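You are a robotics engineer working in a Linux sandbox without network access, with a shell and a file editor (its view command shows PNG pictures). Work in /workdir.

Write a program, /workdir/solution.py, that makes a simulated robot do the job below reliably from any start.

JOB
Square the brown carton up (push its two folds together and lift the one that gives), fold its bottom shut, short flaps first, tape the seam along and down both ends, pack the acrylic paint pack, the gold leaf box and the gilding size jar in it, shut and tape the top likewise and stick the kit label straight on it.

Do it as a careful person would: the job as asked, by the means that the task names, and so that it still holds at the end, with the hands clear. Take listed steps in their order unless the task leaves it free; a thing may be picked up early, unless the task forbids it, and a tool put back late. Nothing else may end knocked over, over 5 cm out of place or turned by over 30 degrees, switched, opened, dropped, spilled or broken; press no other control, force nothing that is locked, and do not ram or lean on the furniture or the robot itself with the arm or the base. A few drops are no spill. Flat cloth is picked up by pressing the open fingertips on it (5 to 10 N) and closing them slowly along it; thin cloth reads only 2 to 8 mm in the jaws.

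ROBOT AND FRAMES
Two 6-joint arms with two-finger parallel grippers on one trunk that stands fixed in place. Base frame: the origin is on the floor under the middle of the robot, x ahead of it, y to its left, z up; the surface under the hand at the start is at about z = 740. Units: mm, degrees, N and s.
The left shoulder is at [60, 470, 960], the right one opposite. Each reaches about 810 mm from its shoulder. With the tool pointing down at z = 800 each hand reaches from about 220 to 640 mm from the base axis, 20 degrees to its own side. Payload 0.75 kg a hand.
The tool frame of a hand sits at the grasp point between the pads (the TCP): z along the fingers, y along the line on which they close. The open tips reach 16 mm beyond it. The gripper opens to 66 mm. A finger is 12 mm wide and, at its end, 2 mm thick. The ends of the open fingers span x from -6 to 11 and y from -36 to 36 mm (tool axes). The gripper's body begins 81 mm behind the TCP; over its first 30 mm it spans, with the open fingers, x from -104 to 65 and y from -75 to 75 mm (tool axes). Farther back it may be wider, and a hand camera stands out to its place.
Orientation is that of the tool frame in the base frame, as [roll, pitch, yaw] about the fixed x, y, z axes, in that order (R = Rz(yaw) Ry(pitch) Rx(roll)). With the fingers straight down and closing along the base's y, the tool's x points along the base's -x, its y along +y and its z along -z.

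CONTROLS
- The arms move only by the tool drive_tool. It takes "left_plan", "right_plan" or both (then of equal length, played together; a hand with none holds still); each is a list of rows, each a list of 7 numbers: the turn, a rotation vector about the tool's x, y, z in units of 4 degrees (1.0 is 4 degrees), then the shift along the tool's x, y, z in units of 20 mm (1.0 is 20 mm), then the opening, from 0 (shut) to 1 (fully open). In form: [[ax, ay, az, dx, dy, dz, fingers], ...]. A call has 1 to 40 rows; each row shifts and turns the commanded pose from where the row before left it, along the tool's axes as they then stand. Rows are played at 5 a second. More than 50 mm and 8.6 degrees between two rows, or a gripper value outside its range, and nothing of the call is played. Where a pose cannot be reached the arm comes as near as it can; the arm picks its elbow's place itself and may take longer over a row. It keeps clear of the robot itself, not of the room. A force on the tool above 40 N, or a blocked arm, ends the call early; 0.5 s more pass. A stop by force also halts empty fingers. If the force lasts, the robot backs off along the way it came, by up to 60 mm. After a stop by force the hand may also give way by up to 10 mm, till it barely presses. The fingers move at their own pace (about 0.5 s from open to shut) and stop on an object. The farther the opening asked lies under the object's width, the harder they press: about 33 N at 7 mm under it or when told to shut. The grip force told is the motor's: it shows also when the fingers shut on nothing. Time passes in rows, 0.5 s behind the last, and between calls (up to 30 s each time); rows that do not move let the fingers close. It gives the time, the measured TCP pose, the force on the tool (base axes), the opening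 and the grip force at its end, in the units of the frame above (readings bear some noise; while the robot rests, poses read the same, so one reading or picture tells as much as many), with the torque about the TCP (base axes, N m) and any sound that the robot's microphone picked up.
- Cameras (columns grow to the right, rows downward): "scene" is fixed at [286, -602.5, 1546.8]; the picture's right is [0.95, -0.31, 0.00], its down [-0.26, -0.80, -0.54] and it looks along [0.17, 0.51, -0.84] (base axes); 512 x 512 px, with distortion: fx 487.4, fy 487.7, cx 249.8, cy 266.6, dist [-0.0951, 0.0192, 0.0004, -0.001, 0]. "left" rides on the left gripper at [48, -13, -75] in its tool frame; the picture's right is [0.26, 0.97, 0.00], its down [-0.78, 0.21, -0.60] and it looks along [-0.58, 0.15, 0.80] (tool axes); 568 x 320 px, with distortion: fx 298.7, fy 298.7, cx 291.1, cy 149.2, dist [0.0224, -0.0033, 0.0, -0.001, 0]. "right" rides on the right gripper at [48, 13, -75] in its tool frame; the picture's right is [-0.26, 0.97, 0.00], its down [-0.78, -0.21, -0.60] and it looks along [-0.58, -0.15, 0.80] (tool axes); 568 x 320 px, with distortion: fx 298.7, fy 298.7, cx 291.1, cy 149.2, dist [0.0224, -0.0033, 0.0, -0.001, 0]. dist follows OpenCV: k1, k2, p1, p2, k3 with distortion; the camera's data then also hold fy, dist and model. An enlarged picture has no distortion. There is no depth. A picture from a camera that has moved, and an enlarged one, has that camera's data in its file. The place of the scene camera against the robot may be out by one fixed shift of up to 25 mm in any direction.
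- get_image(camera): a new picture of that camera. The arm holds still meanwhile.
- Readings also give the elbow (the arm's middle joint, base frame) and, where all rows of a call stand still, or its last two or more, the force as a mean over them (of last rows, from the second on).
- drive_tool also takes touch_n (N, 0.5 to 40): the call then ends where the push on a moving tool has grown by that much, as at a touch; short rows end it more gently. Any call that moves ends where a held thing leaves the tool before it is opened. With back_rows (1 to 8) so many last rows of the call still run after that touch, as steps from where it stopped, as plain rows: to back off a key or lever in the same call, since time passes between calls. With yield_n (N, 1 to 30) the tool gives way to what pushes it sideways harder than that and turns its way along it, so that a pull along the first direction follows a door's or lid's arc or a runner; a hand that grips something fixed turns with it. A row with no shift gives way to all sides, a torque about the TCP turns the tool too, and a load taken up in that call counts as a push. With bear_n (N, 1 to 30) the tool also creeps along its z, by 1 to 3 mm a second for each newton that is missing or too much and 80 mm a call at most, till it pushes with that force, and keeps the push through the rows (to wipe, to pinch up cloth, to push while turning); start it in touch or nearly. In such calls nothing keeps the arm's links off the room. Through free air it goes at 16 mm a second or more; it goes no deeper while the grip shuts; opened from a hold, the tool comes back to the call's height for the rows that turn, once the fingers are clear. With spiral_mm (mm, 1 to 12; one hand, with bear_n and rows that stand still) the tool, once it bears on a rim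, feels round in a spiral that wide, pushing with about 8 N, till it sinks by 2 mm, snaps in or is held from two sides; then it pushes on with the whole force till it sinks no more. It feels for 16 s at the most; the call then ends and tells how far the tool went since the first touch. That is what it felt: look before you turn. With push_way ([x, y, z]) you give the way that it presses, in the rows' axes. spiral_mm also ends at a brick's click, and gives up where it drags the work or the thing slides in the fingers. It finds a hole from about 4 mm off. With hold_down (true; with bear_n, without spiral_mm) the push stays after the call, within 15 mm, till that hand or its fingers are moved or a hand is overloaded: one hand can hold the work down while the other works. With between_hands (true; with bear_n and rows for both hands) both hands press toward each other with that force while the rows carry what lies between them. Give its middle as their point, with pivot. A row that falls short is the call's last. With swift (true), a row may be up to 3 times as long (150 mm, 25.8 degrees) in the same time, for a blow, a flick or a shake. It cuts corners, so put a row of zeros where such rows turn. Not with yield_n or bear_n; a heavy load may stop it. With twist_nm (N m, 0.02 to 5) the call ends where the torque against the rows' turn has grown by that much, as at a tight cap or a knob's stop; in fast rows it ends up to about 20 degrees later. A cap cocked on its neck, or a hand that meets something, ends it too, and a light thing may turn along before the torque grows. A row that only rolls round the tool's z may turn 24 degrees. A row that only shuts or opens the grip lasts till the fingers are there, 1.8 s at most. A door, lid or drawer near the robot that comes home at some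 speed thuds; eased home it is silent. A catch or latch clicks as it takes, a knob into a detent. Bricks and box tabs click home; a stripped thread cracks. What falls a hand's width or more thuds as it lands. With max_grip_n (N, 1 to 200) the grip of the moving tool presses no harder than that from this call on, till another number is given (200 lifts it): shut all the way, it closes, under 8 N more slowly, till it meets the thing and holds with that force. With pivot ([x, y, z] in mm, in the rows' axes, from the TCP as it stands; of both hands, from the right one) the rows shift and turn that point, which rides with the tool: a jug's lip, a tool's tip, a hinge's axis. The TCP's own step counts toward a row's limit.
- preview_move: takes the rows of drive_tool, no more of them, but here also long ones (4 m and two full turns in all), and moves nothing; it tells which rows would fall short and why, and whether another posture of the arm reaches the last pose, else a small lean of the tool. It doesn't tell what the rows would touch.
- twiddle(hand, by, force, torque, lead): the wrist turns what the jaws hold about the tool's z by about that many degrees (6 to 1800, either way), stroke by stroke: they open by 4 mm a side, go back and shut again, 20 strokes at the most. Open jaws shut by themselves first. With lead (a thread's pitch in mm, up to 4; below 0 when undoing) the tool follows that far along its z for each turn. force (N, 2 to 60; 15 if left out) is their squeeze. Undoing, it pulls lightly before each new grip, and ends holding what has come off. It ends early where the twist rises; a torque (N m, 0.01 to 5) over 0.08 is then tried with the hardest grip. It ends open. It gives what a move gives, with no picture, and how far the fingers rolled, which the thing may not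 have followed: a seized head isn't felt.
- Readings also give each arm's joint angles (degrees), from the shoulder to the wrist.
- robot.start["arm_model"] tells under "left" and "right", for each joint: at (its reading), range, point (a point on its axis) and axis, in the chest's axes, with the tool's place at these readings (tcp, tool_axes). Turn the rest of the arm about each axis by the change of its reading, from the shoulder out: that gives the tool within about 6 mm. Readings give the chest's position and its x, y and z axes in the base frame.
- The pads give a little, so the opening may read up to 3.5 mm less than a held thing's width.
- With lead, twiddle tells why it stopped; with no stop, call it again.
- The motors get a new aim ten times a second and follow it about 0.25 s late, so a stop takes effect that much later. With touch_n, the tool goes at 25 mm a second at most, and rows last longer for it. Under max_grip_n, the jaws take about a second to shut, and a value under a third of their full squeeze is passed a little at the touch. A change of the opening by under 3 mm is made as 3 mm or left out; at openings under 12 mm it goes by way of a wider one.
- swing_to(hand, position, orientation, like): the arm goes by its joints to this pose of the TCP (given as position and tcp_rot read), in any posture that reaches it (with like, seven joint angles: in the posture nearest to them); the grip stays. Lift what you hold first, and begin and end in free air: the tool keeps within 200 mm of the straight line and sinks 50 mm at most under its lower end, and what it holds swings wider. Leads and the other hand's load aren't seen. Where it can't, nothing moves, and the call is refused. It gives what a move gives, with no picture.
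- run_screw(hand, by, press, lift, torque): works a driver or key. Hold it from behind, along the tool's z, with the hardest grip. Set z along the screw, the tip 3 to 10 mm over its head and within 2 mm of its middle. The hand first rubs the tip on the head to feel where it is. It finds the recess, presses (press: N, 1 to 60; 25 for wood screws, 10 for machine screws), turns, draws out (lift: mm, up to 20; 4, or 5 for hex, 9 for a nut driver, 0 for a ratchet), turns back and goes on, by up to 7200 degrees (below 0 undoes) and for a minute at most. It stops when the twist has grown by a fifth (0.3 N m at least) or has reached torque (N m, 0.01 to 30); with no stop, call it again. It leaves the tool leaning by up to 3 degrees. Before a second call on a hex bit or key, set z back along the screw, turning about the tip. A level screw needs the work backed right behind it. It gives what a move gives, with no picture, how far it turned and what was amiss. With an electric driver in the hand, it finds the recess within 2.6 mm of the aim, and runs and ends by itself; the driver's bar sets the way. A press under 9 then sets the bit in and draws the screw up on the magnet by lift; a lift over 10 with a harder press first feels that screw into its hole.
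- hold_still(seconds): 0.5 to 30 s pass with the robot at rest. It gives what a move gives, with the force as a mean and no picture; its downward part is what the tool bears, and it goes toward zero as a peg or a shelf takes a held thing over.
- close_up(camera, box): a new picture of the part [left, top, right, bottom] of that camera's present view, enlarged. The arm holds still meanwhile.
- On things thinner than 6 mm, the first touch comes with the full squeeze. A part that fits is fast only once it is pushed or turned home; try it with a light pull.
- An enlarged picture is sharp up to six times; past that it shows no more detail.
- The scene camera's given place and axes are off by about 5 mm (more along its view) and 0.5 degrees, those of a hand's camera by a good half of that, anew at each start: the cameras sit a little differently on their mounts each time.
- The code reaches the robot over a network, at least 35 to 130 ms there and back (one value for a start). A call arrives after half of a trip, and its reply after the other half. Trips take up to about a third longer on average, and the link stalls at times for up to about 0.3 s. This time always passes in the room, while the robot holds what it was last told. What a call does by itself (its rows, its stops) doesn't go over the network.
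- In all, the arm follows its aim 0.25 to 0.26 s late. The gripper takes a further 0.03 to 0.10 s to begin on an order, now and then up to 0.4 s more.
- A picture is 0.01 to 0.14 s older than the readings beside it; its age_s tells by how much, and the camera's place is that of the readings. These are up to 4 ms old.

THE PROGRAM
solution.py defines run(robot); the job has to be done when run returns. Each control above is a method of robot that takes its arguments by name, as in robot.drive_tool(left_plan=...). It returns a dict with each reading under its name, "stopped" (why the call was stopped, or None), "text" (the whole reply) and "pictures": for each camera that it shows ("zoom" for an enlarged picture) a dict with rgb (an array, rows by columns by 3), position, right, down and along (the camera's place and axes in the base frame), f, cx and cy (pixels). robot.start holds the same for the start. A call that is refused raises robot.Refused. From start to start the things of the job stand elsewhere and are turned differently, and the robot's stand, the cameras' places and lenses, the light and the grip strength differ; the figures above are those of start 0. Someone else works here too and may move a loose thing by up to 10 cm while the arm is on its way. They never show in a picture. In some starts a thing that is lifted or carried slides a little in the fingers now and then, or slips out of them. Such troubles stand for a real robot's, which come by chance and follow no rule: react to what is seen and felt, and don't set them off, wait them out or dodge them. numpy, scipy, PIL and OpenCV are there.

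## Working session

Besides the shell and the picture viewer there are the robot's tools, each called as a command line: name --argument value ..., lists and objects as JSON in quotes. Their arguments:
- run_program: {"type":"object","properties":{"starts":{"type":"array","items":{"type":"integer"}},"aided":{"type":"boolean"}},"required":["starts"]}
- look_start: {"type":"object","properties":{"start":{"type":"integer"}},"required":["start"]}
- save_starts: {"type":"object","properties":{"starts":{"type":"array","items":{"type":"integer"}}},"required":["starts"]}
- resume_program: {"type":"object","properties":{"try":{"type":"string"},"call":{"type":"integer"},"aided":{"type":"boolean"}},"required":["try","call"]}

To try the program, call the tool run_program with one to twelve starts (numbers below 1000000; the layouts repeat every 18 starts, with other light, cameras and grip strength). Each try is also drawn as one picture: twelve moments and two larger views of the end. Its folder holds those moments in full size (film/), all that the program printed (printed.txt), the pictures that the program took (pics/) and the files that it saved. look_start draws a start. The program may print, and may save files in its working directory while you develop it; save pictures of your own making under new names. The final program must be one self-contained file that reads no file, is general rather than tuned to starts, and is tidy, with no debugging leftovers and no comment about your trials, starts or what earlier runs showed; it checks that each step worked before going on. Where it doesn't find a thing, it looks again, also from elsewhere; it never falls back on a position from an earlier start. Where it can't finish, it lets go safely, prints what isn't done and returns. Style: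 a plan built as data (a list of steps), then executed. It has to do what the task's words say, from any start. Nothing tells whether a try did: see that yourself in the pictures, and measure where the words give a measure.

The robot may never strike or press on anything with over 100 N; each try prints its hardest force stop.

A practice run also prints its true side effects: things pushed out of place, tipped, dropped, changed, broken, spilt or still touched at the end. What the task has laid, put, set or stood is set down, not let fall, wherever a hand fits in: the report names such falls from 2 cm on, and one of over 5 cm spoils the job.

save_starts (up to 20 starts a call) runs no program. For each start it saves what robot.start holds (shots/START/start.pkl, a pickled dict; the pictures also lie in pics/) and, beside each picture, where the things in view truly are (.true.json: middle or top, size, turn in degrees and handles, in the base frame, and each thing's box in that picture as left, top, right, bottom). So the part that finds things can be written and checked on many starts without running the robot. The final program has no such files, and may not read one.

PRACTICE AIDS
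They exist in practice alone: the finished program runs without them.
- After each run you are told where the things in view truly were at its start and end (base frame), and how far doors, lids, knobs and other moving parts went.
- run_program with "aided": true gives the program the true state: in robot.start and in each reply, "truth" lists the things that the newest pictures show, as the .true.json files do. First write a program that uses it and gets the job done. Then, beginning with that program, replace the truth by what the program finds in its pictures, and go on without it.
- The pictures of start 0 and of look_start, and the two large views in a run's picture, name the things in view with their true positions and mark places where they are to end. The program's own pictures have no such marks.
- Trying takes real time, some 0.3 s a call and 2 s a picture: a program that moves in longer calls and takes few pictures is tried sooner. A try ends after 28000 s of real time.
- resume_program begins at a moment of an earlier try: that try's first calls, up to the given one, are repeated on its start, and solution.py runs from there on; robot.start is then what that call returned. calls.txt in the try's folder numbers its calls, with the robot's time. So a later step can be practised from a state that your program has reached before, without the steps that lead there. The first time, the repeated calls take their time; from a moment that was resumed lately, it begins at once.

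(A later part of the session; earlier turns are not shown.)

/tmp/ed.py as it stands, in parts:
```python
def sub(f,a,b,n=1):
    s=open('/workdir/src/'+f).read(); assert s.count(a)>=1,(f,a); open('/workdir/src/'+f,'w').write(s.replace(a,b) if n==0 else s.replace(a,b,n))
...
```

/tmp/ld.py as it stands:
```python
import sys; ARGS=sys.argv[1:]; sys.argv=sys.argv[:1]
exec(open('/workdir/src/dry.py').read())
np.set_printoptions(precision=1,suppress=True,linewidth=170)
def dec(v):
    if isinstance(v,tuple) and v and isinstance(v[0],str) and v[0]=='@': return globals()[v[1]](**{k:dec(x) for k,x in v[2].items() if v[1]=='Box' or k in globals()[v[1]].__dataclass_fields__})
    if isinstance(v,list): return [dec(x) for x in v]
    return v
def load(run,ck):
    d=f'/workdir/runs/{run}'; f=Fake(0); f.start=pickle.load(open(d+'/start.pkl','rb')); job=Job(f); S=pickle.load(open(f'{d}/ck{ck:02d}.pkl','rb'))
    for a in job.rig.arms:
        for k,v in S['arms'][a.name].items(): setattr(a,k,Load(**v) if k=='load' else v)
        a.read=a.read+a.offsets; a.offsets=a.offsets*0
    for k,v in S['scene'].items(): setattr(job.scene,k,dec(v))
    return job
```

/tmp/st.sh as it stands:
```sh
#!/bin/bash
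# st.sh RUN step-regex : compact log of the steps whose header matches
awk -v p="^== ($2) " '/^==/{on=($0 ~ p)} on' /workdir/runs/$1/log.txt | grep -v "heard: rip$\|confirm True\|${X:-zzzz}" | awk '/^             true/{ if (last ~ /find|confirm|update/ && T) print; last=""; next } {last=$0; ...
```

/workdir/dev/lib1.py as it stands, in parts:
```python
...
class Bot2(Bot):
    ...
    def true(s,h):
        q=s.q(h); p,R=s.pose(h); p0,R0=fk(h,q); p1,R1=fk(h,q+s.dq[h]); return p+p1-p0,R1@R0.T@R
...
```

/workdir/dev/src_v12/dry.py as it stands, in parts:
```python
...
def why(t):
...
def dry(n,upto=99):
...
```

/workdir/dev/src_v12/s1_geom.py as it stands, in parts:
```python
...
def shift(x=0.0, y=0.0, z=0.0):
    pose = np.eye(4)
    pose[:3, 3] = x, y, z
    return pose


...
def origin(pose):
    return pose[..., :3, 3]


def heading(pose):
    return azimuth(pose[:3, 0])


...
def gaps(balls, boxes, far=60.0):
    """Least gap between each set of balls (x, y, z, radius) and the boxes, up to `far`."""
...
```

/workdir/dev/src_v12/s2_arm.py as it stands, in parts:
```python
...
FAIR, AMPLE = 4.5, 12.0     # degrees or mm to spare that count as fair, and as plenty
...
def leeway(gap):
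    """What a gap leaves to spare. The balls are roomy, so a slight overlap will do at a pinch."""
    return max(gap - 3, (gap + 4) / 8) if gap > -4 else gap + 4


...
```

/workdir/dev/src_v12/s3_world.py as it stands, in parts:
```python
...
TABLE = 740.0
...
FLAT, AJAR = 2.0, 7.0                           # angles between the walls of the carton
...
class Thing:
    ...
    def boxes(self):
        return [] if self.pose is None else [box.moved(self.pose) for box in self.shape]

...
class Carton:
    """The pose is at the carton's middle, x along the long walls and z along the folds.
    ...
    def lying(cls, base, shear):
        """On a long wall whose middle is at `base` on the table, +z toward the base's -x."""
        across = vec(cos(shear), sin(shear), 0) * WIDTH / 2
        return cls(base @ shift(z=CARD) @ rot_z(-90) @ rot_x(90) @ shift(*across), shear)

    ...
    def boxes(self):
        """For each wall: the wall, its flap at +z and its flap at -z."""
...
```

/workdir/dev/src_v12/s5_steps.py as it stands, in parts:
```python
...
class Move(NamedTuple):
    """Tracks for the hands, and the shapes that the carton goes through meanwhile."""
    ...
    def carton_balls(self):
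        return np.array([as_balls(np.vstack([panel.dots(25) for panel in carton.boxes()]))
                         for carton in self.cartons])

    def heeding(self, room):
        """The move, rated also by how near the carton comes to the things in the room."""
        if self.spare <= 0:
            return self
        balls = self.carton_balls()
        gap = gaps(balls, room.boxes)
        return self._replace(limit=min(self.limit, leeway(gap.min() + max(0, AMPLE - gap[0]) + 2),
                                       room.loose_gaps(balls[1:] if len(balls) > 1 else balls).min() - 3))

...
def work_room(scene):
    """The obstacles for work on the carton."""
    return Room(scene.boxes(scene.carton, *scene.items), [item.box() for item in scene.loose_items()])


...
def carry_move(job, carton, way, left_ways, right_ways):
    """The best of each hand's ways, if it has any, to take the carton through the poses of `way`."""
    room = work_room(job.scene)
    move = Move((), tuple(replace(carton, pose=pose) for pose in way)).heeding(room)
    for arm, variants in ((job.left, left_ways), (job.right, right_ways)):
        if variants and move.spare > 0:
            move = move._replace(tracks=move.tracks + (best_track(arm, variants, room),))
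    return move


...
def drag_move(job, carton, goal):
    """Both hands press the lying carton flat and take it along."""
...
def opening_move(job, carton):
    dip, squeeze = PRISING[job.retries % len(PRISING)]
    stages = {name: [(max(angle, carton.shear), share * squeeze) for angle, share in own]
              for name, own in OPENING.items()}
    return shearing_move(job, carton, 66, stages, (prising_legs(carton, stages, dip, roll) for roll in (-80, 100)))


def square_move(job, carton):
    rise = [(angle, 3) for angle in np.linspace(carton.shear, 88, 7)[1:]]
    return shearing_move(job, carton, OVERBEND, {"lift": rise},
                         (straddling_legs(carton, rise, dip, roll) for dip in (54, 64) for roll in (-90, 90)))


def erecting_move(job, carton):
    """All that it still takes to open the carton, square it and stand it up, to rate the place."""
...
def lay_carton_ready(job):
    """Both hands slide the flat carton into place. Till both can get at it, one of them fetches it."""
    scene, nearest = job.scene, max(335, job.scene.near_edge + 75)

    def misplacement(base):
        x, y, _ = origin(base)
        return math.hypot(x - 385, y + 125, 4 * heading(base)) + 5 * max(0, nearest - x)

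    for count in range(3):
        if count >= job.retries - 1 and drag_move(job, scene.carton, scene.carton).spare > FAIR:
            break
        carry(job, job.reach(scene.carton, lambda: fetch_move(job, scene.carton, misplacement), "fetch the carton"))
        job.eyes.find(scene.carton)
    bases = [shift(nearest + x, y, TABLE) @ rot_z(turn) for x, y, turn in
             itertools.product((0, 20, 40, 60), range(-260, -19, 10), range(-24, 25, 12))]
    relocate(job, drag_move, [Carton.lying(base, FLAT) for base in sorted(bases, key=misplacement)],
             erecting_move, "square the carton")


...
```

```bash
cd /workdir; export OMP_NUM_THREADS=1 OPENBLAS_NUM_THREADS=1
cat > /tmp/g1.py <<'E'
exec(open('/tmp/ld.py').read())
for n in map(int,ARGS[0].split(',')):
    job=dry(n,2)
    c=job.scene.carton
    sq=square_move(job,Carton.lying(c.base,22))
    room=work_room(job.scene)
    g=gaps(sq.carton_balls(),room.boxes)
    gf=gaps(sq.carton_balls(),job.scene.feeder.boxes())
    gg=gaps(sq.carton_balls(),job.scene.gun.boxes())
    print('   ',n,'base',origin(c.base)[:2],round(heading(c.base)),'feeder',origin(job.scene.feeder.pose)[:2],round(heading(job.scene.feeder.pose)),'near',job.scene.near_edge,'gaps',g,'feeder',gf.min().round(),'gun',gg.min().round(),'spare',round(erecting_move(job,c).spare,1))
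E
(timeout 560 python -u /tmp/g1.py 0,1,2,3,4,5,6,7,8 > /tmp/d1.txt 2>&1 & timeout 560 python -u /tmp/g1.py 11,9,10,12,13,14,15,16,17 > /tmp/d2.txt 2>&1; wait); cat /tmp/d1.txt /tmp/d2.txt
```

```text
0 ok 18s sim 65s arms 51 (lay the flat carton ready/leavel+) [(375, -130, -90)] ['lay the fla/square: 5 lim 5', 'ASIDE@lay the f', 'ASIDE@lay the f']
    0 base [ 375. -130.] 0 feeder [564.4 108.6] -12 near 225 gaps [53.5 53.5 53.5 53.5 52.4 17.4] feeder 17.0 gun 60.0 spare 10.5
1 ok 22s sim 20s arms 99 () [(415, -150, -90)] []
    1 base [ 415. -150.] 0 feeder [671.2  63.7] -14 near 320 gaps [29.9 60.  60.  60.  60.  47.2] feeder 47.0 gun 30.0 spare 8.0
2 ok 74s sim 48s arms 99 () [(335, -110, -90)] ['lay the fla/square: 2 lim 2', 'ASIDE@lay the f']
    2 base [ 335. -110.] 0 feeder [495.2 125.7] -14 near 225 gaps [13.  13.5 13.5 13.5 13.5  9.3] feeder 9.0 gun 13.0 spare 8.3
3 ok 20s sim 69s arms 99 () [(375, -130, -90)] ['lay the fla/square: 5 lim 5', 'ASIDE@lay the f', 'ASIDE@lay the f']
    3 base [ 375. -130.] 0 feeder [559.  109.9] 2 near 225 gaps [46.5 53.5 53.5 53.5 41.5  5.9] feeder 6.0 gun 47.0 spare 4.9
4 ok 26s sim 72s arms 99 () [(375, -130, -90)] ['lay the fla/square: 5 l:table@move lim 5', 'ASIDE@lay the f', 'ASIDE@lay the f']
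    4 base [ 375. -130.] 0 feeder [581.  90.] 0 near 280 gaps [53.5 53.5 53.5 53.5 35.4  8.4] feeder 8.0 gun 60.0 spare 7.4
5 ok 8s sim 29s arms 64 (lay the flat carton ready/leavel+) [(365, -130, -90)] []
    5 base [ 365. -130.] 0 feeder [626.9 153.3] -6 near 270 gaps [26.2 43.5 43.5 43.5 43.5 43.5] feeder 60.0 gun 26.0 spare 10.5
6 ok 4s sim 27s arms 99 () [(390, -130, -90)] []
    6 base [ 390. -130.] 0 feeder [581. 140.] 0 near 275 gaps [42.5 60.  60.  60.  60.  28.5] feeder 28.0 gun 43.0 spare 10.5
7 ok 63s sim 44s arms 99 () [(382, -40, -90)] ['lay the fla/square: 5 lim 5', 'ASIDE@lay the f']
    7 base [382. -40.] 0 feeder [608.9 192.2] 23 near 287 gaps [19.7 60.  60.  60.  52.  33.9] feeder 34.0 gun 20.0 spare 10.5
8 ok 10s sim 46s arms 99 () [(375, -120, -90)] ['lay the fla/square: 5 lim 5', 'ASIDE@lay the f']
    8 base [ 375. -120.] 0 feeder [581. 140.] 0 near 260 gaps [24.8 53.5 53.5 53.5 53.5 31.6] feeder 32.0 gun 25.0 spare 10.5
11 ok 45s sim 72s arms 99 () [(355, -130, -90)] ['lay the fla/fetch : 5 lim 5', 'ASIDE@lay the f', 'lay the fla/square: 5 lim 5', 'ASIDE@lay the f']
    11 base [ 355. -130.] 0 feeder [570.  -11.5] 1 near 230 gaps [29.8 29.8  9.9  9.8  8.8 17.7] feeder 9.0 gun 60.0 spare 7.8
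9 ok 25s sim 68s arms 99 () [(390, -130, -90)] ['lay the fla/square: 5 l:table@take lim 5', 'ASIDE@lay the f', 'ASIDE@lay the f', 'lay the fla/square: 5 l:q2=62@take']
    9 base [ 390. -130.] 0 feeder [609.3  38.4] 31 near 295 gaps [54.7 54.7 46.3 31.9 17.4 13.9] feeder 14.0 gun 60.0 spare 10.5
10 ok 32s sim 51s arms 99 () [(408, -120, -90)] ['lay the fla/square: 5 lim 5', 'ASIDE@lay the f']
    10 base [ 408. -120.] 0 feeder [591. 180.] 0 near 293 gaps [16.4 60.  60.  60.  60.  49.4] feeder 49.0 gun 16.0 spare 10.5
12 ok 57s sim 45s arms 99 () [(390, -180, -90)] ['lay the fla/square: 5 lim 5', 'ASIDE@lay the f']
    12 base [ 390. -180.] 0 feeder [581.  40.] 0 near 295 gaps [58.1 56.2 54.2 52.4 27.6  8.4] feeder 8.0 gun 60.0 spare 7.4
13 ok 16s sim 45s arms 99 () [(375, -150, -90)] ['lay the fla/square: 5 lim 5', 'ASIDE@lay the f']
    13 base [ 375. -150.] 0 feeder [531.  90.] 0 near 215 gaps [53.5 53.5 53.5 53.5 43.2  6.4] feeder 6.0 gun 59.0 spare 5.4
14 ok 34s sim 66s arms 99 () [(382, -130, -90)] ['lay the fla/square: 5 l:table@move lim 5', 'ASIDE@lay the f', 'ASIDE@lay the f', 'lay the fla/set th: 4 l:q2=63@in']
    14 base [ 382. -130.] 0 feeder [604.9 -44.8] -4 near 287 gaps [33.6 22.  16.2 18.2 19.9 33.6] feeder 16.0 gun 60.0 spare 10.5
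15 ok 66s sim 68s arms 92 (lay the flat carton ready/leavel+) [(392, -180, -90)] ['lay the fla/square: 5 lim 5', 'ASIDE@lay the f', 'ASIDE@lay the f']
    15 base [ 392. -180.] 0 feeder [581.  40.] 0 near 277 gaps [57.8 55.9 53.9 52.1 27.   7. ] feeder 7.0 gun 60.0 spare 6.0
16 ok 15s sim 20s arms 47 (lay the flat carton ready/leavel+) [(392, -130, -90)] []
    16 base [ 392. -130.] 0 feeder [597.7 143. ] 18 near 297 gaps [52.6 60.  60.  60.  60.  31.6] feeder 32.0 gun 53.0 spare 10.5
17 ok 9s sim 38s arms 99 () [(395, -150, -90)] []
    17 base [ 395. -150.] 0 feeder [560.6 139.5] -10 near 260 gaps [44.7 60.  60.  60.  60.  46.4] feeder 46.0 gun 45.0 spare 9.5
```

```bash
cd /workdir; T=1 W=170 /tmp/st.sh 113_start1091 'lay the flat|push its|square the|stand it bottom' | head -90
```

```text
(no output)
```

```bash
cd /workdir; cat /tmp/st.sh; grep -n "" runs/113_start1091/printed.txt | sed -n 1,150p | cut -c1-200
```

```text
#!/bin/bash
# st.sh RUN step-regex : compact log of the steps whose header matches
awk -v p="^== ($2) " '/^==/{on=($0 ~ p)} on' /workdir/runs/$1/log.txt | grep -v "heard: rip$\|confirm True\|${X:-zzzz}" | awk '/^             true/{ if (last ~ /find|confirm|update/ && T) print; last=""; next } {last=$0; print}' T=$T | sed 's/  */ /g; s/\. / /g; s/\.\]/]/g; s/\[ /[/g; s/ \]/]/g; s/, real [0-9]*//' | cut -c1-${W:-150}
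1:Setback at 'tape the bottom': it has not worked
2:Setback at 'tape the bottom': it has not worked
3:Setback at 'stand it top up': it has not worked
```

```bash
cd /workdir; grep -n "^==" runs/113_start1091/log.txt | head -12; T=1 W=170 /tmp/st.sh 113_start1091 '1|2|3|4' | head -120
```

```text
1:== 0 find the things (call 0, t 0, real 1)
12:== 1 lay the flat carton ready (call 65, t 199, real 513)
39:== 2 push its folds together and lift the one that gives (call 163, t 373, real 766)
51:== 3 square the carton up (call 189, t 416, real 811)
63:== 4 stand it bottom up (call 215, t 462, real 870)
72:== 5 fold the short bottom flaps (call 237, t 515, real 919)
80:== 6 fold the long bottom flaps (call 263, t 574, real 984)
96:== 7 tape the bottom (call 311, t 667, real 1068)
137:== 7 tape the bottom (call 411, t 836, real 1278)
183:== 7 tape the bottom (call 526, t 1027, real 1538)
216:== 8 have the tape gun back in its place (call 601, t 1167, real 1708)
217:== 9 lay it on its side (call 601, t 1167, real 1708)
== 1 lay the flat carton ready (call 65, t 199)
 80 lift l [329 -73 839] e[-0.4 -3.1 1.1] r0.4 F[1 -1 -5] w48.8
 87 down l [290 307 760] e[0.5 0.2 0.8] r0.3 F[2 0 3] w48.8
 89 find None [59/60 d1.6 n1 p2] gold leaf box [296 308.2] 179 err [-2.8 1.6] -0.6
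 true ly [528.5 -288.7 746.3] x [2.4 -100 -0.1] z [-100 -2.4 0] sh 2 fl [0 0]
 104 take r [601 -316 757] e[1.8 1.5 3.4] r0.7 F[-9 -2 14] w0.0
 105 move r [479 -297 758] e[9.3 -9.6 3.7] r2.5 F[10 3 6] w0.0
 110 find None [150/158 d0.6 n1 p2] ly [390.9 -246.3 746.1] x [0.7 -100 0] z [-100 -0.7 0] sh 2 fl [0 0]
 true ly [390.7 -245.6 746.3] x [0.4 -100 -0.1] z [-100 -0.4 -0.1] sh 2 fl [0 0]
 127 lift l [382 102 832] e[-0 0.3 -2.2] r0.2 F[0 0 -6] w51.2
 134 down l [441 306 756] e[0.9 -1.5 1.2] r0.8 F[0 1 2] w51.2
 136 find None [57/57 d1.1 n1 p2] acrylic paint pack [442.1 307.6] 0 err [-2.6 4.4] -0.4
 true ly [390.7 -245.6 746.3] x [0.4 -100 -0.1] z [-100 -0.4 -0.1] sh 2 fl [0 0]
 155 take l [300 -125 759] e[-0.2 -2.5 5.2] r0.5 F[-4 8 13] w0.0 | r [374 -361 757] e[2.5 1 2.6] r0.7 F[-8 -2 19] w0.0
 156 move l [306 -85 763] e[0.7 -5.2 8.8] r1.2 F[4 -10 4] w0.0 | r [379 -321 755] e[4.1 -1.1 0.9] r1.0 F[-6 -4 16] w0.0
 160 find None [206/210 d0.6 n1 p3] ly [396 -207.8 746.1] x [-1.1 -100 -0] z [-100 1.1 0] sh 2 fl [0 0]
 true ly [396.3 -207 746.3] x [-1.5 -100 -0.1] z [-100 1.5 -0] sh 2 fl [0 0]
== 2 push its folds together and lift the one that gives (call 163, t 373)
 179 down l [399 -20 743] e[0.5 0.6 1.5] r0.3 F[-7 9 9] w0.0 | r [393 -409 740] e[-0.4 -1.3 0.5] r0.3 F[-1 -2 10] w0.0
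 180 touch l [402 -24 743] e[3.9 3.3 1.6] r0.4 F[-6 11 9] w0.0 | r [392 -394 743] e[-2.1 -5.3 -0.9] r0.7 F[-2 -5 -5] w0.0
 181 squeeze l [395 -25 743] e[-2.8 -1.4 2] r1.1 F[7 20 4] w0.0 | r [391 -394 743] e[-3.2 0.6 -0.3] r2.2 F[5 -26 -3] w0.0
 182 lift l [394 -25 744] e[-4 -1.2 2.5] r1.1 F[3 7 2] w0.0 | r [392 -368 821] e[-2.4 6.9 3.8] r2.0 F[5 -10 2] w0.0
 185 ease l [395 -25 743] e[-3.1 -1.7 1.7] r0.7 F[-6 6 6] w0.0 | r [393 -382 797] e[-1.5 2.2 -0.1] r0.3 F[-6 -2 1] w0.0
 186 find None [112/136 d1.0 n2 p3] ly [397.4 -203.4 772.9] x [-0.8 -100 -0] z [-100 0.8 0] sh 23 fl [2 1]
 true ly [397.4 -201.7 773.9] x [-1.4 -100 -0.3] z [-100 1.4 0.1] sh 24 fl [0 1]
== 3 square the carton up (call 189, t 416)
 205 down l [401 -21 743] e[2.4 1.9 1.5] r0.4 F[-8 10 11] w0.0 | r [397 -361 797] e[0.8 -2 -0.4] r0.2 F[1 -1 4] w49.8
 206 touch l [403 -24 743] e[4.3 4.3 1.7] r0.5 F[-7 13 10] w0.0 | r [396 -361 795] e[-0 -1.2 -1.7] r0.2 F[3 -2 2] w30.4
 207 lift l [402 -26 743] e[3.1 2.1 1.6] r0.5 F[2 1 4] w0.0 | r [397 -234 886] e[0.2 -3.1 -0.6] r0.2 F[-6 -9 5] w45.9
 208 hold r [397 -234 886] e[0.1 -2.7 -0.7] r0.2 F[-7 -9 14] w45.5
 210 bend r [399 -150 849] e[1.4 -12.7 4.3] r1.4 F[-16 -19 20] w64.0
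 212 find None [103/133 d1.2 n16 p3] ly [387.2 -138.7 818.5] x [1 -100 -0] z [-100 -1 0] sh 90 fl [1 4]
 true ly [385.3 -137.9 818.8] x [-0.2 -100 0.1] z [-100 0.2 -0] sh 90 fl [0 18]
== 4 stand it bottom up (call 215, t 462)
 231 take l [357 -28 845] e[-0.9 -0.3 2.3] r0.3 F[-3 17 5] w48.2 | r [359 -249 841] e[-1.2 0.5 -1.2] r0.7 F[2 -12 0] w48.2
 232 move l [323 -40 895] e[-1 1.3 0.5] r0.3 F[-10 15 6] w47.9 | r [452 -221 895] e[-3.1 -0.2 0.7] r0.6 F[1 -13 5] w48.2
 234 find None [142/164 d1.3 n2 p3] up [370.7 -143.4 866.5] az 127.5 tilt 0 sh 89 fl [2 2 -3 -1] [-4 -0 1 0]
 true up [371.3 -142.1 865.8] az 128.0 tilt 0 sh 88 fl [-0 0 1 0] [-13 18 0 -0]
```

```bash
cd /workdir; export OMP_NUM_THREADS=1 OPENBLAS_NUM_THREADS=1; sed -n 1,11p runs/113_start1091/log.txt | cut -c1-220
cat > /tmp/g2.py <<'E'
exec(open('/tmp/ld.py').read())
job=load('113_start1091',2)
s=job.scene; c=s.carton
print('feeder',origin(s.feeder.pose),heading(s.feeder.pose),'near',s.near_edge,'base',origin(c.base),heading(c.base))
room=work_room(s)
for nm,m in (('open',opening_move(job,c)),('square',square_move(job,Carton.lying(c.base,22)))):
    print(nm,m.spare,gaps(m.carton_balls(),room.boxes),gaps(m.carton_balls(),s.feeder.boxes()))
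for x in (335,355,375,395):
  for y in (-130,-160,-190,-220):
    b=shift(x,y,TABLE); cc=Carton.lying(b,FLAT); m=square_move(job,Carton.lying(b,22)); e=erecting_move(job,cc)
    print(x,y,round(e.spare,1),[ (round(t.spare),why(t)) for t in e.tracks if t.spare<5],gaps(m.carton_balls(),room.boxes))
E
python /tmp/g2.py; python - <<'E'
import json,glob
for f in glob.glob('/workdir/shots/11/pics/*scene.true.json'):
    d=json.load(open(f)); 
    for t in (d if isinstance(d,list) else d.get('things',d)):
        if 'feed' in str(t) or 'label' in str(t): print(t)
E
```

```text
== 0 find the things (call 0, t 0, real 1)
    calibrated 2746 2864 21
    calibrated 2746 2862 21
    edges 225.0 345.0 gauge [ 5.8 -2.5  0. ] -0.6 offs [ 0.5  0.6 -0.7 -1.2 -1.1 -0.8] [ 1.2  0.1 -0.2 -4.3 -0.5  4.7]
       ly [ 528.5 -288.6  746.1] x [   2.3 -100.     0. ] z [-100.    -2.3    0. ] sh 2 fl [0. 0.]
       tape gun [ 429.6 -650.4] -7 err [1.1 0.4] -1.7
       label feeder [550.4 -15.3] -1 err [-0.3 -0.4] -1.2
       leaflet [ 669.6 -370.1] -4
       acrylic paint pack [382.  101.2] -71 err [-1.8  2.5] -0.9
       gold leaf box [329.5 -69.5] -51 err [-0.7  0.3] 0.9
       gilding size jar [548.  104.6] 0 err [-1.8  1.5] 0.0
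feeder [576.4 -15.6 740. ] -0.7273925775893895 near 225.0 base [ 396.9 -132.9  740. ] -0.6534877765966743
open 10.985240544934733 [-3.9 -3.9 -3.9 -3.9 -3.9 -3.9] [-3.9 -3.9 -3.9 -3.9 -3.9 -3.9]
square 10.453209697352804 [-3.9 -3.9 -3.9 -3.9 -3.9 -3.9] [-3.9 -3.9 -3.9 -3.9 -3.9 -3.9]
335 -130 10.5 [] [13.5 13.5 13.5 13.5 13.5 13.5]
335 -160 10.3 [] [13.5 13.5 13.5 13.5 13.5 13.5]
335 -190 10.0 [] [13.5 13.5 13.5 13.5 13.5 13.5]
335 -220 9.2 [] [13.5 13.5 13.5 13.5 13.5 13.5]
355 -130 10.5 [] [33.5 32.8 15.  15.6 15.6 22.3]
355 -160 10.5 [] [33.5 33.5 33.3 15.4 15.2 15.8]
355 -190 10.5 [] [33.5 33.5 33.5 33.5 15.5 15.4]
355 -220 10.5 [] [33.5 33.5 33.5 33.5 33.5 15. ]
375 -130 0.9 [] [15.1 15.1  1.4  3.3  0.8 15.1]
375 -160 0.8 [] [15.3 15.3 15.3  3.7  0.8  0.3]
375 -190 0.8 [] [20.  20.  20.  19.8  4.   0.3]
375 -220 0.8 [] [45.7 44.7 42.8 41.2 21.7  0.3]
395 -130 10.5 [] [-3.5 -3.5 -3.5 -3.5 -3.5 -3.5]
395 -160 10.5 [] [-3.5 -3.5 -3.5 -3.5 -3.5 -3.5]
395 -190 0.6 [] [12.5 10.6  8.6  6.8 -1.3 -1.3]
395 -220 0.6 [] [42.5 40.6 38.6 36.8 11.2 -1.2]
{'name': 'kit label', 'centre': [544.0, -12.0, 815.0], 'size': [76.0, 114.0, 0.0], 'yaw': -89.0, 'tilt': 0, 'foot_top_z': [814.0, 816.0], 'box': [99, 287, 192, 335]}
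{'name': 'label feeder', 'centre': [570.0, -11.0, 777.0], 'size': [120.0, 118.0, 75.0], 'yaw': -89.0, 'tilt': 0, 'foot_top_z': [740.0, 815.0], 'box': [75, 277, 181, 377]}
```

```bash
cd /workdir; export OMP_NUM_THREADS=1 OPENBLAS_NUM_THREADS=1
cat > /tmp/e1.py <<'E'
exec(open('/tmp/ed.py').read())
f='/workdir/src/s5_steps.py'
sub(f,'''    def heeding(self, room):
        """The move, rated also by how near the carton comes to the things in the room."""
        if self.spare <= 0:
            return self
        balls = self.carton_balls()
        gap = gaps(balls, room.boxes)
        return self._replace(limit=min(self.limit, leeway(gap.min() + max(0, AMPLE - gap[0]) + 2),
''','''    def heeding(self, room, leaves=False):
        """The move, rated also by how near the carton comes to the things in the room. If it leaves
        its place, a tight start does not count against it."""
        if self.spare <= 0:
            return self
        balls = self.carton_balls()
        gap = gaps(balls, room.boxes)
        gap += leaves * max(0, AMPLE - gap[0]) * np.minimum(1, np.linspace(2, 0, len(gap)))
        return self._replace(limit=min(self.limit, leeway(gap.min() + 2),
''')
sub(f,"for pose in way)).heeding(room)","for pose in way)).heeding(room, leaves=True)")
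sub(f,"drag_move(job, scene.carton, scene.carton).spare > FAIR:","Move(drag_move(job, scene.carton, scene.carton).tracks).spare > FAIR:")
E
cat /tmp/ed.py; python /tmp/e1.py; grep -n "def as_balls" -A6 src/*.py; grep -n "IN_THE_WAY =" src/*.py;  grep -n "def dots" -A12 src/s1_geom.py; grep -n "def distance" -A12 src/s1_geom.py; grep -n "^def gaps" -A12 src/*.py
```

```text
def sub(f,a,b,n=1):
    s=open('/workdir/src/'+f).read(); assert s.count(a)>=1,(f,a); open('/workdir/src/'+f,'w').write(s.replace(a,b) if n==0 else s.replace(a,b,n))
def between(f,a,b,new):
    s=open('/workdir/src/'+f).read(); i=s.index(a); j=s.index(b,i) if b else len(s); open('/workdir/src/'+f,'w').write(s[:i]+new+s[j:])
src/s1_geom.py:188:def as_balls(points, radius=0.0):
src/s1_geom.py-189-    return np.concatenate([points, np.full(points.shape[:-1] + (1,), radius)], -1)
src/s1_geom.py-190-
src/s1_geom.py-191-
src/s1_geom.py-192-def place_balls(pose, balls):
src/s1_geom.py-193-    points = place(pose, balls[:, :3])
src/s1_geom.py-194-    return np.concatenate([points, np.broadcast_to(balls[:, 3:], points.shape[:-1] + (1,))], -1)
src/s2_arm.py:188:ROUTE_GAP, IN_THE_WAY = 22.0, 13.0
152:    def dots(self, spacing):
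153-        """A grid of points that fills the box."""
154-        axes = [np.linspace(-h, h, 2 + int(2 * h / spacing)) for h in self.half]
155-        local = np.stack(np.meshgrid(*axes), -1).reshape(-1, 3)
156-        if self.is_round:
157-            local[:, :2] /= np.maximum(np.hypot(*local[:, :2].T) / self.half[0], 1)[:, None]
158-        return place(self.pose, local)
159-
160-
161-def box_between(low, high, colour="", is_round=False):
162-    low, high = vec(*low), vec(*high)
163-    return Box(shift(*(low + high) / 2), (high - low) / 2, colour, is_round)
164-
145:    def distance(self, points):
146-        local = np.abs((points - origin(self.pose)) @ self.pose[:3, :3])
147-        if self.is_round:
148-            local[..., 0], local[..., 1] = np.hypot(local[..., 0], local[..., 1]), 0
149-        over = local - self.half
150-        return np.linalg.norm(np.maximum(over, 0), axis=-1) + np.minimum(over.max(-1), 0)
151-
152-    def dots(self, spacing):
153-        """A grid of points that fills the box."""
154-        axes = [np.linspace(-h, h, 2 + int(2 * h / spacing)) for h in self.half]
155-        local = np.stack(np.meshgrid(*axes), -1).reshape(-1, 3)
156-        if self.is_round:
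157-            local[:, :2] /= np.maximum(np.hypot(*local[:, :2].T) / self.half[0], 1)[:, None]
src/s1_geom.py:170:def gaps(balls, boxes, far=60.0):
src/s1_geom.py-171-    """Least gap between each set of balls (x, y, z, radius) and the boxes, up to `far`."""
src/s1_geom.py-172-    flat = balls.reshape(-1, 4)
src/s1_geom.py-173-    least = np.full(len(flat), far)
src/s1_geom.py-174-    for box in boxes:
src/s1_geom.py-175-        reach = np.abs(box.pose[:3, :3]) @ box.half + far
src/s1_geom.py-176-        near = (np.abs(flat[:, :3] - origin(box.pose)) - flat[:, 3:] < reach).all(1)
src/s1_geom.py-177-        if near.any():
src/s1_geom.py-178-            least[near] = np.minimum(least[near], box.distance(flat[near, :3]) - flat[near, 3])
src/s1_geom.py-179-    return least.reshape(balls.shape[:-1]).min(-1)
src/s1_geom.py-180-
src/s1_geom.py-181-
src/s1_geom.py-182-def ball_gaps(first, second):Traceback (most recent call last):
  File "/tmp/e1.py", line 3, in <module>
    sub(f,'''    def heeding(self, room):
    ~~~^^^^^^^^^^^^^^^^^^^^^^^^^^^^^^^^^^
            """The move, rated also by how near the carton comes to the things in the room."""
            ^^^^^^^^^^^^^^^^^^^^^^^^^^^^^^^^^^^^^^^^^^^^^^^^^^^^^^^^^^^^^^^^^^^^^^^^^^^^^^^^^^
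    ...<13 lines>...
            return self._replace(limit=min(self.limit, leeway(gap.min() + 2),
            ^^^^^^^^^^^^^^^^^^^^^^^^^^^^^^^^^^^^^^^^^^^^^^^^^^^^^^^^^^^^^^^^^
    ''')
    ^^^^
  File "<string>", line 2, in sub
FileNotFoundError: [Errno 2] No such file or directory: '/workdir/src//workdir/src/s5_steps.py'
```

```bash
cd /workdir; export OMP_NUM_THREADS=1 OPENBLAS_NUM_THREADS=1
sed -i "s#f='/workdir/src/s5_steps.py'#f='s5_steps.py'#" /tmp/e1.py; python /tmp/e1.py; diff dev/src_v12/s5_steps.py src/s5_steps.py; python /tmp/g2.py | tail -16
(T=1500 /tmp/dall.sh > /tmp/dall.out 2>&1 &) ; sleep 400; cat /tmp/d1.txt /tmp/d2.txt | cut -c1-420
```

```text
157,158c157,159
<     def heeding(self, room):
<         """The move, rated also by how near the carton comes to the things in the room."""
---
>     def heeding(self, room, leaves=False):
>         """The move, rated also by how near the carton comes to the things in the room. If it leaves
>         its place, a tight start does not count against it."""
163c164,165
<         return self._replace(limit=min(self.limit, leeway(gap.min() + max(0, AMPLE - gap[0]) + 2),
---
>         gap += leaves * max(0, AMPLE - gap[0]) * np.minimum(1, np.linspace(2, 0, len(gap)))
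>         return self._replace(limit=min(self.limit, leeway(gap.min() + 2),
252c254
<     move = Move((), tuple(replace(carton, pose=pose) for pose in way)).heeding(room)
---
>     move = Move((), tuple(replace(carton, pose=pose) for pose in way)).heeding(room, leaves=True)
547c549
<         if count >= job.retries - 1 and drag_move(job, scene.carton, scene.carton).spare > FAIR:
---
>         if count >= job.retries - 1 and Move(drag_move(job, scene.carton, scene.carton).tracks).spare > FAIR:
335 -130 10.5 [] [13.5 13.5 13.5 13.5 13.5 13.5]
335 -160 10.3 [] [13.5 13.5 13.5 13.5 13.5 13.5]
335 -190 10.0 [] [13.5 13.5 13.5 13.5 13.5 13.5]
335 -220 9.2 [] [13.5 13.5 13.5 13.5 13.5 13.5]
355 -130 10.5 [] [33.5 32.8 15.  15.6 15.6 22.3]
355 -160 10.5 [] [33.5 33.5 33.3 15.4 15.2 15.8]
355 -190 10.5 [] [33.5 33.5 33.5 33.5 15.5 15.4]
355 -220 10.5 [] [33.5 33.5 33.5 33.5 33.5 15. ]
375 -130 0.9 [] [15.1 15.1  1.4  3.3  0.8 15.1]
375 -160 0.8 [] [15.3 15.3 15.3  3.7  0.8  0.3]
375 -190 0.8 [] [20.  20.  20.  19.8  4.   0.3]
375 -220 0.8 [] [45.7 44.7 42.8 41.2 21.7  0.3]
395 -130 0.3 [] [-3.5 -3.5 -3.5 -3.5 -3.5 -3.5]
395 -160 0.3 [] [-3.5 -3.5 -3.5 -3.5 -3.5 -3.5]
395 -190 0.6 [] [12.5 10.6  8.6  6.8 -1.3 -1.3]
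395 -220 0.6 [] [42.5 40.6 38.6 36.8 11.2 -1.2]
0 ok 43s sim 839s arms -15 (tape the top/finishr) [(375, -130, -90)] ['lay the fla/square: 5 lim 5', 'ASIDE@lay the f', 'ASIDE@lay the f', 'ARMS tape the bot/finishr -15', 'stand it to/turn t: 5 l:table@move', 'ASIDE@stand it ', 'draw it ove/shut a: 5 lim 5', 'ARMS tape the top/finishr -15']
1 ok 71s sim 809s arms -15 (tape the top/finishr) [(415, -150, -90)] ['ARMS tape the bot/finishr -15', 'lay it on i/turn t: 5 lim 5', 'ASIDE@lay it on', 'ASIDE@lay it on', 'draw it ove/shut a: 5 lim 5', 'ARMS tape the top/finishr -15']
2 ok 70s sim 836s arms -15 (tape the top/finishr) [(335, -110, -90)] ['lay the fla/square: 2 lim 2', 'ASIDE@lay the f', 'push its fo/open t: 2 lim 2', 'ARMS tape the bot/finishr -15', 'lay it on i/turn t: 5 l:table@move lim 5', 'ASIDE@lay it on', 'ASIDE@lay it on', 'draw it ove/shut a: 5 lim 5', 'ARMS tape the top/finishr -15']
3 ok 76s sim 837s arms -15 (tape the bottom/finishr) [(375, -130, -90)] ['lay the fla/square: 5 lim 5', 'ASIDE@lay the f', 'ASIDE@lay the f', 'square the /square: 5 lim 5', 'ARMS tape the bot/finishr -15', 'draw it ove/shut a: 5 lim 5', 'ARMS tape the top/finishr -15']
4 ok 46s sim 826s arms -15 (tape the top/finishr) [(375, -130, -90)] ['lay the fla/square: 5 l:table@move lim 5', 'ASIDE@lay the f', 'ASIDE@lay the f', 'ARMS tape the bot/finishr -15', 'draw it ove/shut a: 5 lim 5', 'ARMS tape the top/finishr -15']
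5 ok 75s sim 804s arms -15 (tape the bottom/finishr) [(365, -130, -90)] ['ARMS tape the bot/finishr -15', 'ASIDE@stand it ', 'draw it ove/shut a: 5 lim 5', 'ARMS tape the top/finishr -15']
9 ok 53s sim 837s arms -15 (tape the top/finishr) [(390, -130, -90)] ['lay the fla/square: 5 l:table@take lim 5', 'ASIDE@lay the f', 'ASIDE@lay the f', 'lay the fla/square: 5 l:q2=62@take', 'ARMS tape the bot/finishr -15', 'draw it ove/shut a: 5 lim 5', 'ARMS tape the top/finishr -15', 'LOADFLIP stick the label on']
10 ok 46s sim 793s arms -15 (tape the bottom/finishr) [(408, -120, -90)] ['lay the fla/square: 5 lim 5', 'ASIDE@lay the f', 'push its fo/open t: 5 lim 5', 'ARMS tape the bot/finishr -15', 'draw it ove/shut a: 5 lim 5', 'ARMS tape the top/finishr -15']
11 ok 48s sim 825s arms -15 (tape the top/finishr) [(355, -130, -90)] ['lay the fla/fetch : 5 lim 5', 'ASIDE@lay the f', 'lay the fla/square: 5 lim 5', 'ASIDE@lay the f', 'ARMS tape the bot/finishr -15', 'draw it ove/shut a: 5 lim 5', 'ARMS tape the top/finishr -15']
12 ok 97s sim 853s arms -15 (tape the top/finishr) [(390, -180, -90)] ['lay the fla/square: 5 lim 5', 'ASIDE@lay the f', 'ARMS tape the bot/finishr -15', 'stand it to/turn t: 5 lim 5', 'ASIDE@stand it ', 'ASIDE@stand it ', 'stand it to/set th: 1 l:box[581  40 777]ball37@in', 'draw it ove/shut a: 5 lim 5', 'ARMS tape the top/finishr -15']
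13 ok 82s sim 821s arms -15 (tape the top/finishr) [(375, -150, -90)] ['lay the fla/square: 5 lim 5', 'ASIDE@lay the f', 'square the /square: 5 lim 5', 'ARMS tape the bot/finishr -15', 'ASIDE@stand it ', 'draw it ove/shut a: 5 lim 5', 'ARMS tape the top/finishr -15']
```

```bash
cd /workdir; export OMP_NUM_THREADS=1 OPENBLAS_NUM_THREADS=1; cat /tmp/endpics.py; python /tmp/endpics.py 113_start1017 113_start1020 113_start1025 113_start1080 113_start1082 113_start1085; cp v/a.jpg v/b.jpg;  python /tmp/endpics.py 113_start1086 113_start1091 113_start1093 113_start1094 113_start1095 113_start1096
```

```text
import sys,glob,re,pickle,cv2,numpy as np
rows=[]
for run in sys.argv[1:]:
    log=open(f'/workdir/runs/{run}/log.txt').read()
    ev=[(int(a),int(n)) for a,k,n in re.findall(r'(\d+) (tape_shows|label_skew) \S+ \((\d+) calls\)',log)]
    row=[]
    for a,n in ev[-5:]:
        f=[f for f in sorted(glob.glob(f'/workdir/runs/{run}/p0*.pkl')) if a<=int(f[-8:-4])<=a+n][-1]
        im=pickle.load(open(f,'rb'))['shot']['rgb'][...,::-1]; im=cv2.resize(im[:260,70:500],(380,230),interpolation=cv2.INTER_AREA)
        cv2.putText(im,f'{run[9:]} {a}',(4,16),0,.55,(0,255,255),1); row.append(im)
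    rows.append(np.hstack(row+[np.zeros_like(row[0])]*(5-len(row))))
cv2.imwrite('/workdir/v/a.jpg',np.vstack(rows),[1,88])Traceback (most recent call last):
  File "/tmp/endpics.py", line 8, in <module>
    f=[f for f in sorted(glob.glob(f'/workdir/runs/{run}/p0*.pkl')) if a<=int(f[-8:-4])<=a+n][-1]
      ~~~~~~~~~~~~~~~~~~~~~~~~~~~~~~~~~~~~~~~~~~~~~~~~~~~~~~~~~~~~~~~~~~~~~~~~~~~~~~~~~~~~~~~^^^^
IndexError: list index out of range
```

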